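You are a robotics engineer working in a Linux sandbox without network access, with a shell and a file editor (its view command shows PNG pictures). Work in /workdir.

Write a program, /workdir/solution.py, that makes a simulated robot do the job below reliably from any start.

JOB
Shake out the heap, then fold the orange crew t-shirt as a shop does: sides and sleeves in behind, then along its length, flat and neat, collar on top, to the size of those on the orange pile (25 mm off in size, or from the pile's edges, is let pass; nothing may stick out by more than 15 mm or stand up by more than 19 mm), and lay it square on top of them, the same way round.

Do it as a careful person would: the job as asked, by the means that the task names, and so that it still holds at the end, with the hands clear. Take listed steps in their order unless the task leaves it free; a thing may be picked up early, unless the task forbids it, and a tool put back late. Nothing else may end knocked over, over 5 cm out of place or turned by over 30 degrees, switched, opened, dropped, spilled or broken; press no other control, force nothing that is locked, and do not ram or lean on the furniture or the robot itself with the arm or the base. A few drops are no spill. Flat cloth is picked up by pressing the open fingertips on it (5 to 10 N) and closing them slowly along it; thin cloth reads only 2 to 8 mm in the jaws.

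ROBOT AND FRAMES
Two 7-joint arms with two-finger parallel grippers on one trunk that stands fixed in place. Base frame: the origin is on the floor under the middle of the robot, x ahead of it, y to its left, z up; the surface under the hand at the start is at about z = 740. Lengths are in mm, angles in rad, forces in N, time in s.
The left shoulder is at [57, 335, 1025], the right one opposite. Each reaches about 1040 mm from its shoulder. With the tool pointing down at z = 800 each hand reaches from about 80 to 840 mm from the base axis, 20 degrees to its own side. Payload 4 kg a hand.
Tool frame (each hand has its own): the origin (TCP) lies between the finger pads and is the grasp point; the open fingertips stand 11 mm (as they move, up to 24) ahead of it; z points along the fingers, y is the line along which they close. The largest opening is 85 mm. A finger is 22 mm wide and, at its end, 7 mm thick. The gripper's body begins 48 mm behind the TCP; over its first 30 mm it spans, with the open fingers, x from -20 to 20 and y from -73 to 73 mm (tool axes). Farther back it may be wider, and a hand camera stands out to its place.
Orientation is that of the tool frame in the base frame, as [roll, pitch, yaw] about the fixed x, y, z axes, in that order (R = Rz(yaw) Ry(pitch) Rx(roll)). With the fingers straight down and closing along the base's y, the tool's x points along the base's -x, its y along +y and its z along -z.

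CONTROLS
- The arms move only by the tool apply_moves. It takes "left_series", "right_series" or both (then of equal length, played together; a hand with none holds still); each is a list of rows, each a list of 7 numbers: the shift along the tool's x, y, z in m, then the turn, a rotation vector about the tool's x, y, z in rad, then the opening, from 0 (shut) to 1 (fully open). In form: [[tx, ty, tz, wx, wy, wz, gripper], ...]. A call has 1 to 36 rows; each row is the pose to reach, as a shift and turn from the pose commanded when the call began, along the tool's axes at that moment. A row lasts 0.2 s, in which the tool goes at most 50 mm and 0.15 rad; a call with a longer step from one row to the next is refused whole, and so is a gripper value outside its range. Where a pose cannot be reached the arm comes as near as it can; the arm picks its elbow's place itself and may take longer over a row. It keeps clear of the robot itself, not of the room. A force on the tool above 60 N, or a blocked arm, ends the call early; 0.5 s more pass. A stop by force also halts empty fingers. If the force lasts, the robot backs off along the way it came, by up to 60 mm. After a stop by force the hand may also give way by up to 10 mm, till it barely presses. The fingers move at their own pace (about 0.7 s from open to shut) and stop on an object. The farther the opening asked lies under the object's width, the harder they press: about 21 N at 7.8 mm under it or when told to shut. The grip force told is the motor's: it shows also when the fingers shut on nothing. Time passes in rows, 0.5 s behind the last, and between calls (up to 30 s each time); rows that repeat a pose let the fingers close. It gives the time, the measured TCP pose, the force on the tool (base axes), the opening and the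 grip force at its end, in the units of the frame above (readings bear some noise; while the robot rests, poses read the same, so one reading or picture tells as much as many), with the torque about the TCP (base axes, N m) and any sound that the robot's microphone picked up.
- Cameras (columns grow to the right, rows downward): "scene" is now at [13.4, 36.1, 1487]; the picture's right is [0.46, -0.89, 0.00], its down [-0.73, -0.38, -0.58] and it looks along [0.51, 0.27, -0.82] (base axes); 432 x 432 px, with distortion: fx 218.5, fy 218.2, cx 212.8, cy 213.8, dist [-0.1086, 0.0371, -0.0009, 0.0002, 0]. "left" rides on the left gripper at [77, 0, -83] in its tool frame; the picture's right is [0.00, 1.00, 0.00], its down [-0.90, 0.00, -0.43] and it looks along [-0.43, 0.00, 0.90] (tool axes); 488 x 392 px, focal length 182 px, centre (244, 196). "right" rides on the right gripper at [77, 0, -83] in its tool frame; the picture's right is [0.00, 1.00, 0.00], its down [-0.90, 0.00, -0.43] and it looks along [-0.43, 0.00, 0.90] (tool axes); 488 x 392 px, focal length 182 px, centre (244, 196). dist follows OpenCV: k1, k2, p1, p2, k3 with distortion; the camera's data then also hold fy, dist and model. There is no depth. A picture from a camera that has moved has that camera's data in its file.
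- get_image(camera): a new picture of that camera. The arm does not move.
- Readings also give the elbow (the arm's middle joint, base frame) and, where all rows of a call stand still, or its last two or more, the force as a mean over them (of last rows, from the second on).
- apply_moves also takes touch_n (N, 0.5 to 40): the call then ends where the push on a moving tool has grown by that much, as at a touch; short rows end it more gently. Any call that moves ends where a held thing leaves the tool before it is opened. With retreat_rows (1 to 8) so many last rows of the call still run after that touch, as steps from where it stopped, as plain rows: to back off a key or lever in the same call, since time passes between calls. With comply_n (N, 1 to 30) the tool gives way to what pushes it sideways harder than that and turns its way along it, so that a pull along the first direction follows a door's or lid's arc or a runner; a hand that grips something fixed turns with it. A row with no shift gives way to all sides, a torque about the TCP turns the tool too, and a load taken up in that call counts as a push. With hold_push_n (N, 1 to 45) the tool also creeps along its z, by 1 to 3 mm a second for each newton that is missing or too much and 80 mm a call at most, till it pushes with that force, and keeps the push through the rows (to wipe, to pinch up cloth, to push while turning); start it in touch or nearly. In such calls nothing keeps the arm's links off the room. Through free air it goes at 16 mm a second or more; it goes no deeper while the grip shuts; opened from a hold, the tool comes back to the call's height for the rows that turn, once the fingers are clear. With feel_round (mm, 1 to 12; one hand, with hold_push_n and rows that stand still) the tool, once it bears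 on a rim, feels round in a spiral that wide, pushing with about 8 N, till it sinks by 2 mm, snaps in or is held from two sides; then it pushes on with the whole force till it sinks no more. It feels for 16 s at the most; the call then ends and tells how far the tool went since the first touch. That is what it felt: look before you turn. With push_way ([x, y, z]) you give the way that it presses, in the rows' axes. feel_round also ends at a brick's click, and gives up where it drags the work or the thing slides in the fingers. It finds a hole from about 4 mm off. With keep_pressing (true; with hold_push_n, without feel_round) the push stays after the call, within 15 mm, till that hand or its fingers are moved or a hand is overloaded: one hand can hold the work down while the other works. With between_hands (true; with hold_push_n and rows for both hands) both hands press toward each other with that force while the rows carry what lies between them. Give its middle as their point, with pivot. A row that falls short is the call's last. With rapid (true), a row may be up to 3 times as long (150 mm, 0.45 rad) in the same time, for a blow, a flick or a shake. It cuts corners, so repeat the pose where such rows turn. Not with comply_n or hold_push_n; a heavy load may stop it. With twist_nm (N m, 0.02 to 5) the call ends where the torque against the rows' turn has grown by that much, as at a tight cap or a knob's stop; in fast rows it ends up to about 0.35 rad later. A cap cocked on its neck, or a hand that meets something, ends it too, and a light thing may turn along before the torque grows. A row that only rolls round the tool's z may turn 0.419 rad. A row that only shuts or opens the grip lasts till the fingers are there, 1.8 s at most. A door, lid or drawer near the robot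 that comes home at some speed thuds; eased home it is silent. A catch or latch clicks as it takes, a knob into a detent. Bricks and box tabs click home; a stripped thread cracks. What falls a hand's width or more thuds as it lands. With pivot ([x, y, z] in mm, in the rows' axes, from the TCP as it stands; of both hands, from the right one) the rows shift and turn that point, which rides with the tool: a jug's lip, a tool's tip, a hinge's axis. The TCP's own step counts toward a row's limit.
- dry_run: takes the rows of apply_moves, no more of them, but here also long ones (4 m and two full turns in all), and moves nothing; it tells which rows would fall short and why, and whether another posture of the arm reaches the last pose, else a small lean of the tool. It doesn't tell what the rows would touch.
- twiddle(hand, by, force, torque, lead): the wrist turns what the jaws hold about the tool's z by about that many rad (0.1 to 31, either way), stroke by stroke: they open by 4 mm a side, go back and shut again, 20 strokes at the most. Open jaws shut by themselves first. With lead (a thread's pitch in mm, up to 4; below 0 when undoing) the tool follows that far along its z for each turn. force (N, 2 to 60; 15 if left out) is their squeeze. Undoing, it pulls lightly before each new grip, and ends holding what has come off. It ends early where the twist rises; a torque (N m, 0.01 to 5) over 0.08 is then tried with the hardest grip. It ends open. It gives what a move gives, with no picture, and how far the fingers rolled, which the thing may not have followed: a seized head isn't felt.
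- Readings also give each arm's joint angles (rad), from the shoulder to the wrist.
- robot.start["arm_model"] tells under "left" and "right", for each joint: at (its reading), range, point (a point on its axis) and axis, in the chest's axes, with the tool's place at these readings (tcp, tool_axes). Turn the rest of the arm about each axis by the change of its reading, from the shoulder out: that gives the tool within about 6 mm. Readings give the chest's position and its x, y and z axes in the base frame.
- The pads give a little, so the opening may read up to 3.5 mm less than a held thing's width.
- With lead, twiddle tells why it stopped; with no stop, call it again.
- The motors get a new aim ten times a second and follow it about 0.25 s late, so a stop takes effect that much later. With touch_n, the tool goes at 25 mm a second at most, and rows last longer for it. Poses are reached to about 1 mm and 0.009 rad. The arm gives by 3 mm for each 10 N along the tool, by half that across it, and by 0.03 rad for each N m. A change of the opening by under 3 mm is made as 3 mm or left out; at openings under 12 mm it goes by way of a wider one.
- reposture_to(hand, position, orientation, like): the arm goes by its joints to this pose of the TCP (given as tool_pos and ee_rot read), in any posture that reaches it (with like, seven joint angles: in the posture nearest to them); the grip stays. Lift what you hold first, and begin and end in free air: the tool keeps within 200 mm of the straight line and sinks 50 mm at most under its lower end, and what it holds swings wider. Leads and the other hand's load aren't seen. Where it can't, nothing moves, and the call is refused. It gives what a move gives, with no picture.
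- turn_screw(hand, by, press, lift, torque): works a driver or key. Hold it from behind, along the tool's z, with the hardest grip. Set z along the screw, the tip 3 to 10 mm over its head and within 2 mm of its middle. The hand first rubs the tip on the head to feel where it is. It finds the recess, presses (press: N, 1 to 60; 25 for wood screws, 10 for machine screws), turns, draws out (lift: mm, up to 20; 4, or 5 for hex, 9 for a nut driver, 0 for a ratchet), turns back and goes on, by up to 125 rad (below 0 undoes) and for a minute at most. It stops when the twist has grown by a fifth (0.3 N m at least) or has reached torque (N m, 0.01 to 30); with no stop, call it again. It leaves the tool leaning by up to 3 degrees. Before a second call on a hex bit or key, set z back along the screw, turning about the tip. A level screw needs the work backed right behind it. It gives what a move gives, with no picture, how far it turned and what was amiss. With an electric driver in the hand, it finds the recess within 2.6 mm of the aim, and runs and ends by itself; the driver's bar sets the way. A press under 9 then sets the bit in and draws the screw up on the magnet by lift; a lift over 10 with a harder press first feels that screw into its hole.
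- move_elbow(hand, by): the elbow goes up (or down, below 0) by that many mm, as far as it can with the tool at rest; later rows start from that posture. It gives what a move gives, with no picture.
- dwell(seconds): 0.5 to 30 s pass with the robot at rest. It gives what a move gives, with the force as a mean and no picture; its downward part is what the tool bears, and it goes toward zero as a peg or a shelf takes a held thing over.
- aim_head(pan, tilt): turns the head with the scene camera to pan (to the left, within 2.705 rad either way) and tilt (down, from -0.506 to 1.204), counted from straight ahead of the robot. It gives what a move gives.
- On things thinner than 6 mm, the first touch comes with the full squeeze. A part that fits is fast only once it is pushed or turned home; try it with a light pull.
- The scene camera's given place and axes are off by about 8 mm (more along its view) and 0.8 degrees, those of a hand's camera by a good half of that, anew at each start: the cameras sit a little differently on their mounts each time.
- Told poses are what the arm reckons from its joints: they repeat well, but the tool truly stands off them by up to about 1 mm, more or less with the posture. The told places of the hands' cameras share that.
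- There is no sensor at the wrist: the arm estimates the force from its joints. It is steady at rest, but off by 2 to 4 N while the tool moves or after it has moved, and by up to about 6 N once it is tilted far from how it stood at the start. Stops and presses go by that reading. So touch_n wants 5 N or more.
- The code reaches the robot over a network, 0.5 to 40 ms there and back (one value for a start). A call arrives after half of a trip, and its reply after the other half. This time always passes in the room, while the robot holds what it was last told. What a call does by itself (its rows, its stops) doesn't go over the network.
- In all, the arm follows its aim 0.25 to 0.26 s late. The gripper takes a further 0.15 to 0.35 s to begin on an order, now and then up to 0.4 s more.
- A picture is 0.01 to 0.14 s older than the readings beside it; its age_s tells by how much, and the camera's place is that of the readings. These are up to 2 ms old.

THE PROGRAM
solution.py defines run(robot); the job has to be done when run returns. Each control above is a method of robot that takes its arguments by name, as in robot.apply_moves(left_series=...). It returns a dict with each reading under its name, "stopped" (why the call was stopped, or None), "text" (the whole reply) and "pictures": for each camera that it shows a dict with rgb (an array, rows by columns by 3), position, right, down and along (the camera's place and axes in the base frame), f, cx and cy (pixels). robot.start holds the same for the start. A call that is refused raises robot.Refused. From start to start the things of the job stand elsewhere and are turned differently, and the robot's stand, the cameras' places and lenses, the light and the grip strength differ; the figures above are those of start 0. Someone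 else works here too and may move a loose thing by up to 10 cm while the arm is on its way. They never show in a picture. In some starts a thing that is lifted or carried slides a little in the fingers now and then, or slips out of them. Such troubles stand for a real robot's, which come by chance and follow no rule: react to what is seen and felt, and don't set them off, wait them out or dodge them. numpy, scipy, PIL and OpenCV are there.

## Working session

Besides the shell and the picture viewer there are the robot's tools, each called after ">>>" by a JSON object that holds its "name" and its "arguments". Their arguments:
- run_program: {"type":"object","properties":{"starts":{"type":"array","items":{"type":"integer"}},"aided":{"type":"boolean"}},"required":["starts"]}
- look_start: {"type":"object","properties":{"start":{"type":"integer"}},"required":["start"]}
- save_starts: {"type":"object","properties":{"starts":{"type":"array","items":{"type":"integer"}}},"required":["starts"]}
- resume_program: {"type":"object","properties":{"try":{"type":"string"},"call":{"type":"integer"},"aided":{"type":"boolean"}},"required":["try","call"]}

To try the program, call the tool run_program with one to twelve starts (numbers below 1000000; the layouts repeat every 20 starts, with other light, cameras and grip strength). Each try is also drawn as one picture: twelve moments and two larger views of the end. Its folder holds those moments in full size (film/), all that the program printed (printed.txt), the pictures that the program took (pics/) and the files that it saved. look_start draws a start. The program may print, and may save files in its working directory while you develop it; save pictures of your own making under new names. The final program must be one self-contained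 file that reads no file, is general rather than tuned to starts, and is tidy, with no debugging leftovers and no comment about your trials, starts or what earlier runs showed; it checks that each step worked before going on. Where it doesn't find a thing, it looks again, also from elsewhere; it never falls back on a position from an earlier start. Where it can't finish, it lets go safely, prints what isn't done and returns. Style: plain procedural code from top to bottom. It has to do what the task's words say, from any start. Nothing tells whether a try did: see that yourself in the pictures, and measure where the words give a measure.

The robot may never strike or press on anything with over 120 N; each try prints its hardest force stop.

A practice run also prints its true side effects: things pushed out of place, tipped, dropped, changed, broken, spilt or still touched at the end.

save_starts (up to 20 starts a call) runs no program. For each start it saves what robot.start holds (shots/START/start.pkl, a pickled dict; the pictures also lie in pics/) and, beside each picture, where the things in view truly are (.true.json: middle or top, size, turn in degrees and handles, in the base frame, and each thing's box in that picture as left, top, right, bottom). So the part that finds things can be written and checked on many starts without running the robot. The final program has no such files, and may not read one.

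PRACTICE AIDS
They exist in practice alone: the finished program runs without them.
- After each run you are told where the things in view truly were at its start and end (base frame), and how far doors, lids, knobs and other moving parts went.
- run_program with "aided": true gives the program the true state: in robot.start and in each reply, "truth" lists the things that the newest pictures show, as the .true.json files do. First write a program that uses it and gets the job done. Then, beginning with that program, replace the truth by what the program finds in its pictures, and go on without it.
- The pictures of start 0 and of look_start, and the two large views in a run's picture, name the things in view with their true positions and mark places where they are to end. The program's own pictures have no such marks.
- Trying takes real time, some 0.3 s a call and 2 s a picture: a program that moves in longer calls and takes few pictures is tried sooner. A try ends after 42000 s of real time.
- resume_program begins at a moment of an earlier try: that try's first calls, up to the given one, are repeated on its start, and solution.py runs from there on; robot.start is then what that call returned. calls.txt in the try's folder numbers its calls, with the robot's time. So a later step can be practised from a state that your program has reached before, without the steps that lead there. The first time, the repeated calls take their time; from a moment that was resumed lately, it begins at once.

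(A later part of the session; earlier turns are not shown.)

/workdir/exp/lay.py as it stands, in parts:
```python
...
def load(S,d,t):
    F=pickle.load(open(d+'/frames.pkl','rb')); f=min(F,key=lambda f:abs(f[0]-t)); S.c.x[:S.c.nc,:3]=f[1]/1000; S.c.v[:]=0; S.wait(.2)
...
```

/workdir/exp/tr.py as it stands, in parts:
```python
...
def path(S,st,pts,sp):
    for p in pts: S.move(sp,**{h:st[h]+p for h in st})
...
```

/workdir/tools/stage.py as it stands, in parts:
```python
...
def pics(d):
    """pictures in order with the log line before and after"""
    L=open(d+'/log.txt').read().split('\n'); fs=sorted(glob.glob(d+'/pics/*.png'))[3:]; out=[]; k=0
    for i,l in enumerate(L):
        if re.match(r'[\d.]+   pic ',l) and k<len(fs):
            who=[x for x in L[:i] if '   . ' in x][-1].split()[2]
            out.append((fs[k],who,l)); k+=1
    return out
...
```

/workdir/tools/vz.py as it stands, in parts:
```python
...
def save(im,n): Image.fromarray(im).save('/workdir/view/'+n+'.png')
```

View /workdir/view/x.png

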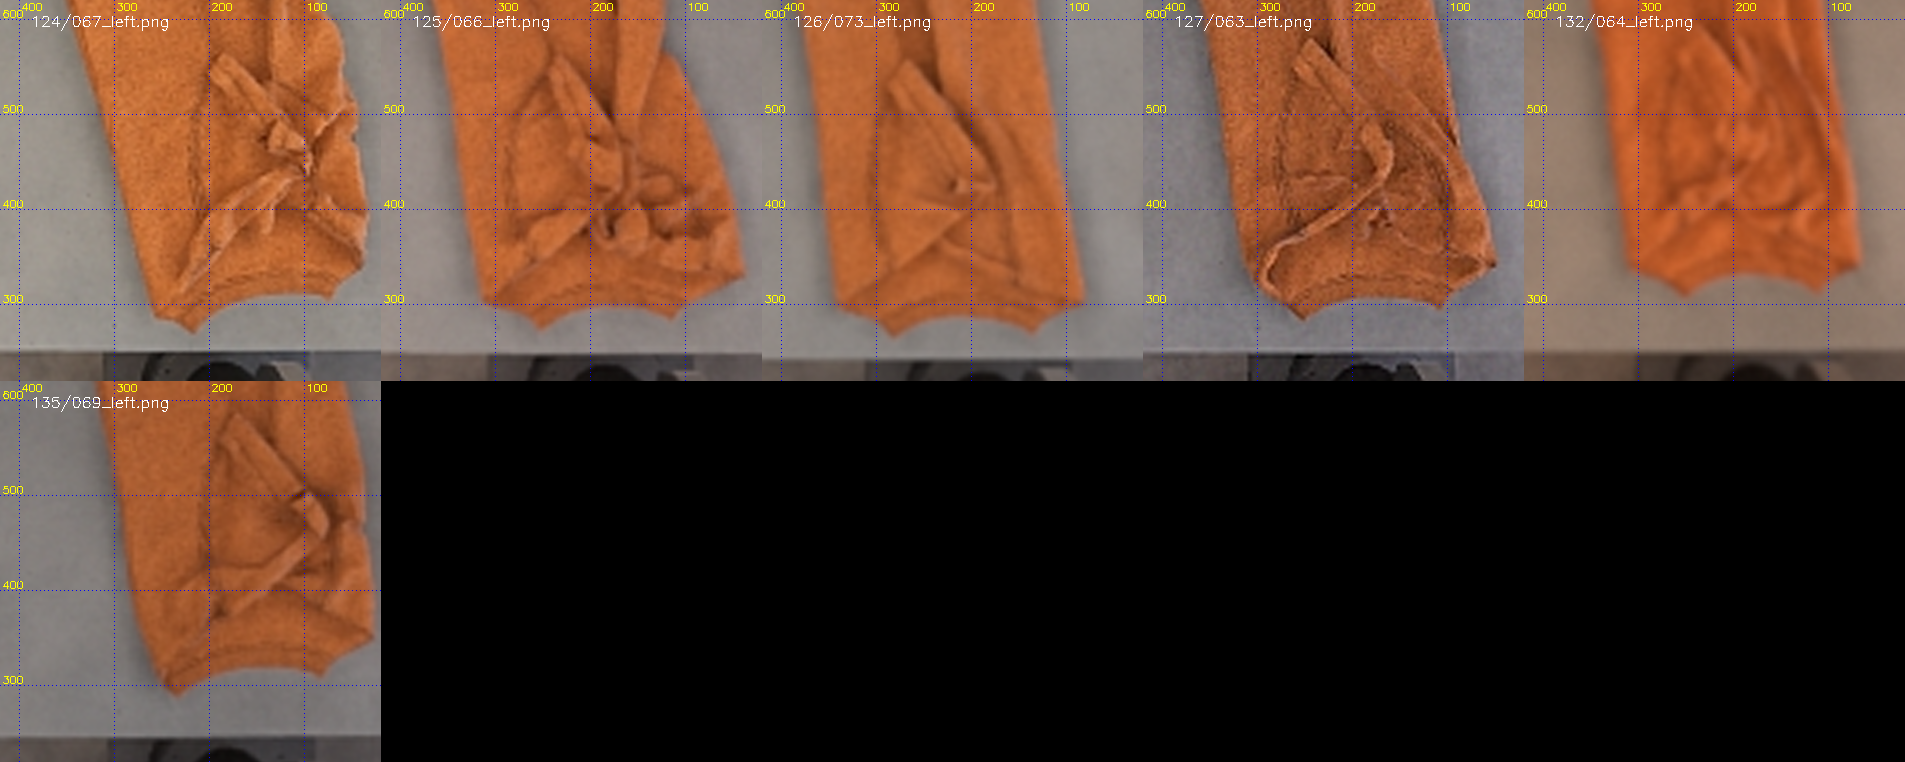

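```bash
cd /workdir; python3 tools/stage.py x 5 "look<fold" left 0 240 640 -40 360 1.05 750 runs/011_start*; for k in 124 125 126 127 131 132 134 135; do echo $k; grep -E "lay_down<|swing_over<fold_r|fold_right_side<|pic (left|scene)" runs/011_start$k/log.txt | grep -A2 -B1 "swing_over<fold_r" | sed -e 's/q\[[^]]*\]//g' -e 's/centre=.*own_c/own_c/' | cut -c1-200 | tail -3; done
```

```text
124
81.5   . swing_over<fold_right_side 6 | r [398,110,793] F[0, -2, 3] w4.9 lag2  
81.5   pic scene {own_corners=[[873,509,745],[879,225,762],[385,101,771],[353,512,750]] lies_open=0.75 neck=[303,140,742]}
85.9   pic left {own_corners=[[873,509,745],[879,225,762],[372,150,761],[353,512,750]] lies_open=0.75 neck=[303,140,742]}
125
86.0   . swing_over<fold_right_side 6 | r [402,164,792] F[-2, 0, 0] w4.4 lag2  
86.0   pic scene {own_corners=[[834,466,768],[876,192,744],[412,172,768],[381,539,744]] lies_open=0.68 neck=[300,181,742]}
90.8   pic left {own_corners=[[835,465,768],[870,192,745],[395,148,784],[381,539,744]] lies_open=0.68 neck=[297,184,742]}
126
91.2   . swing_over<fold_right_side 11 | l [897,219,788] F[-6, 2, 1] w2.8 lag2  | r [378,189,791] F[5, 0, 1] w5.2 lag9  
91.2   pic scene {own_corners=[[819,475,759],[920,205,760],[397,203,768],[397,559,746]] lies_open=0.65 neck=[288,204,742]}
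99.7   pic left {own_corners=[[821,475,760],[913,229,750],[378,268,752],[397,559,746]] lies_open=0.66 neck=[289,204,742]}
127
68.8   . swing_over<fold_right_side 11 | l [906,213,787] F[-8, -1, -1] w2.4 lag3  | r [397,170,794] F[3, 0, 2] w4.5 lag8  
68.8   pic scene {own_corners=[[835,473,753],[917,207,750],[418,178,773],[403,536,750]] lies_open=0.65 neck=[304,179,742]}
75.1   pic left {own_corners=[[835,473,753],[906,213,747],[371,184,773],[403,536,750]] lies_open=0.65 neck=[305,179,742]}
131
72.4   . swing_over<fold_right_side 11 | l [914,186,785] F[-5, 0, 2] w3.1 lag4  | r [429,67,898] F[7, -1, -3] w4.8 lag3  
72.4   pic scene {own_corners=[[816,415,761],[949,225,765],[433,66,865],[438,537,746]] lies_open=0.65 neck=[321,186,742]}
80.1   . fold_right_side<fold_and_lay 6 | l [513,628,1130] F[0, 0, 1] w24.0 lag50  
132
75.1   . swing_over<fold_right_side 11 | l [917,201,787] F[-9, -1, 1] w3.2 lag2  | r [403,174,793] F[8, 1, 2] w4.0 lag7  
75.1   pic scene {own_corners=[[817,444,757],[964,218,776],[418,189,777],[427,536,745]] lies_open=0.63 neck=[321,182,742]}
83.1   pic left {own_corners=[[820,441,756],[964,207,742],[484,254,777],[427,534,745]] lies_open=0.64 neck=[327,180,742]}
134
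90.3   . swing_over<fold_right_side 6 | r [396,174,792] F[-1, 0, 2] w4.8 lag1  
90.3   pic scene {own_corners=[[873,457,762],[788,244,753],[410,177,762],[394,539,749]] lies_open=0.65 neck=[308,178,742]}
97.8   pic left {own_corners=[[874,457,762],[786,245,754],[393,165,781],[394,539,749]] lies_open=0.65 neck=[307,180,742]}
135
75.5   . swing_over<fold_right_side 6 | r [403,115,791] F[0, 0, 0] w4.4 lag4  
75.5   pic scene {own_corners=[[932,471,771],[917,183,745],[401,114,773],[403,527,743]] lies_open=0.74 neck=[318,159,742]}
82.3   pic left {own_corners=[[932,471,771],[917,183,745],[398,168,771],[403,527,743]] lies_open=0.75 neck=[318,159,742]}
```

View /workdir/view/x.png

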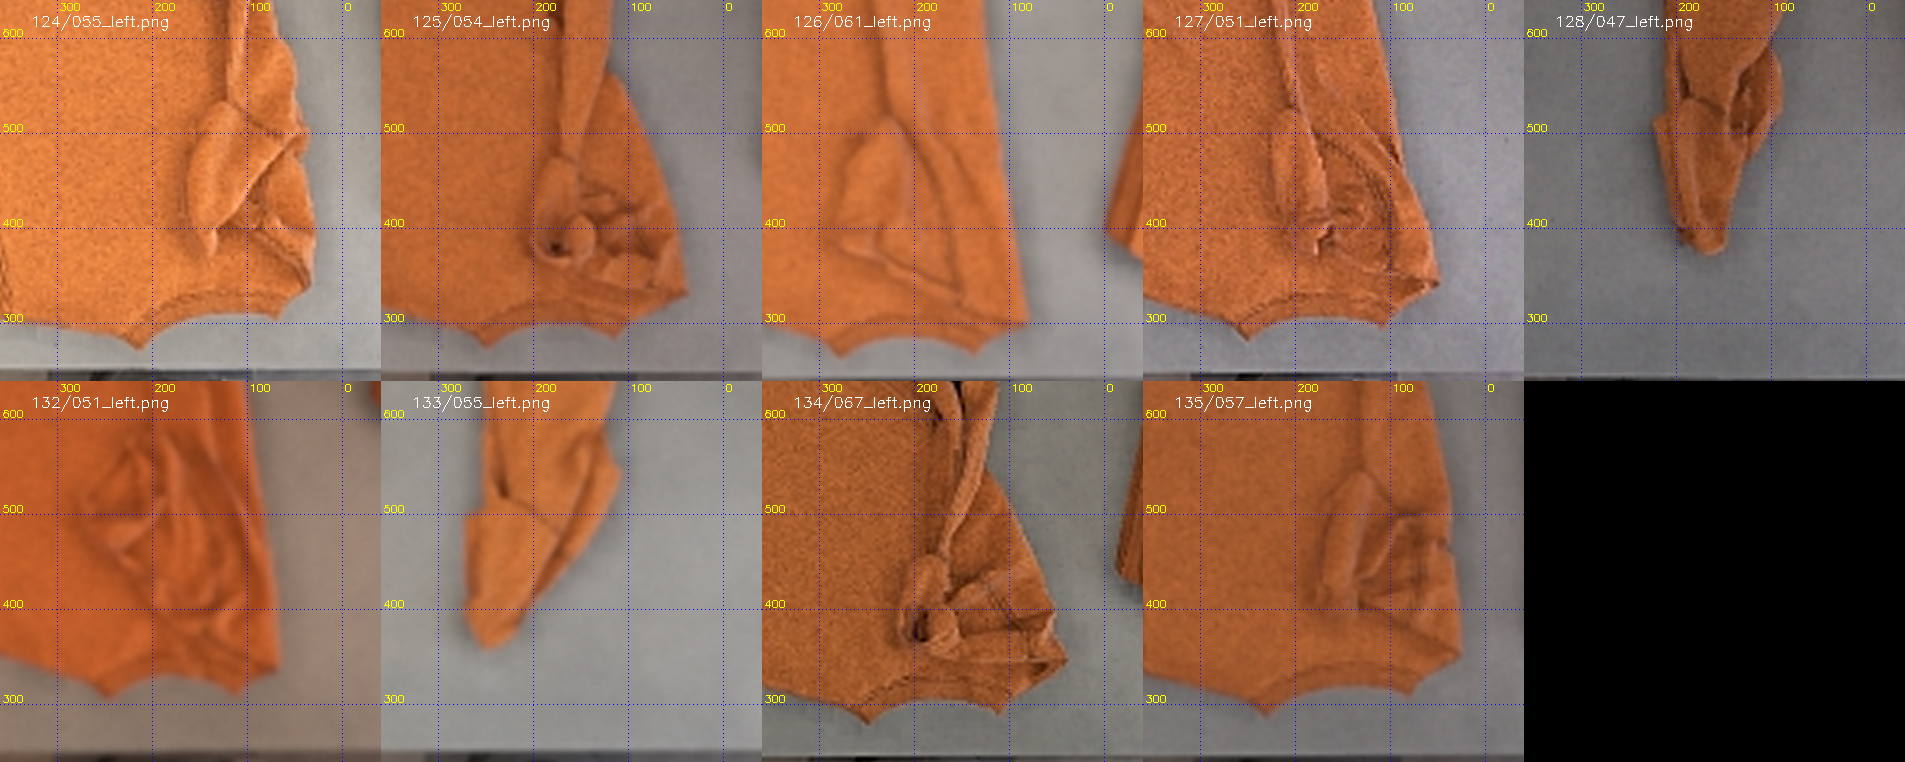

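```bash
cd /workdir; python3 - <<'EOF'
import sys; sys.path[:0]=['tools']
import numpy as np, cv2, vz
from stage import pics
ims=[]
for d,whos in (('runs/012_start146',('swing_over<open','swing_over<fold')),('runs/011_start126',('swing_over<open','swing_over<fold_r'))):
    P=pics(d); fs=[f for f,w,l in P if w.startswith(whos) and f.endswith('scene.png')][:4]
    ims+=[cv2.resize(vz.load(f)['rgb'][280:400,170:320],None,fx=4,fy=4,interpolation=cv2.INTER_CUBIC) for f in fs]; print(fs)
while len(ims)%3: ims.append(ims[0]*0)
vz.save(np.vstack([np.hstack(ims[i:i+3]) for i in range(0,len(ims),3)]),'x')
EOF
```

```text
['runs/012_start146/pics/044_scene.png', 'runs/012_start146/pics/047_scene.png', 'runs/012_start146/pics/049_scene.png', 'runs/012_start146/pics/051_scene.png']
['runs/011_start126/pics/053_scene.png', 'runs/011_start126/pics/056_scene.png']
```

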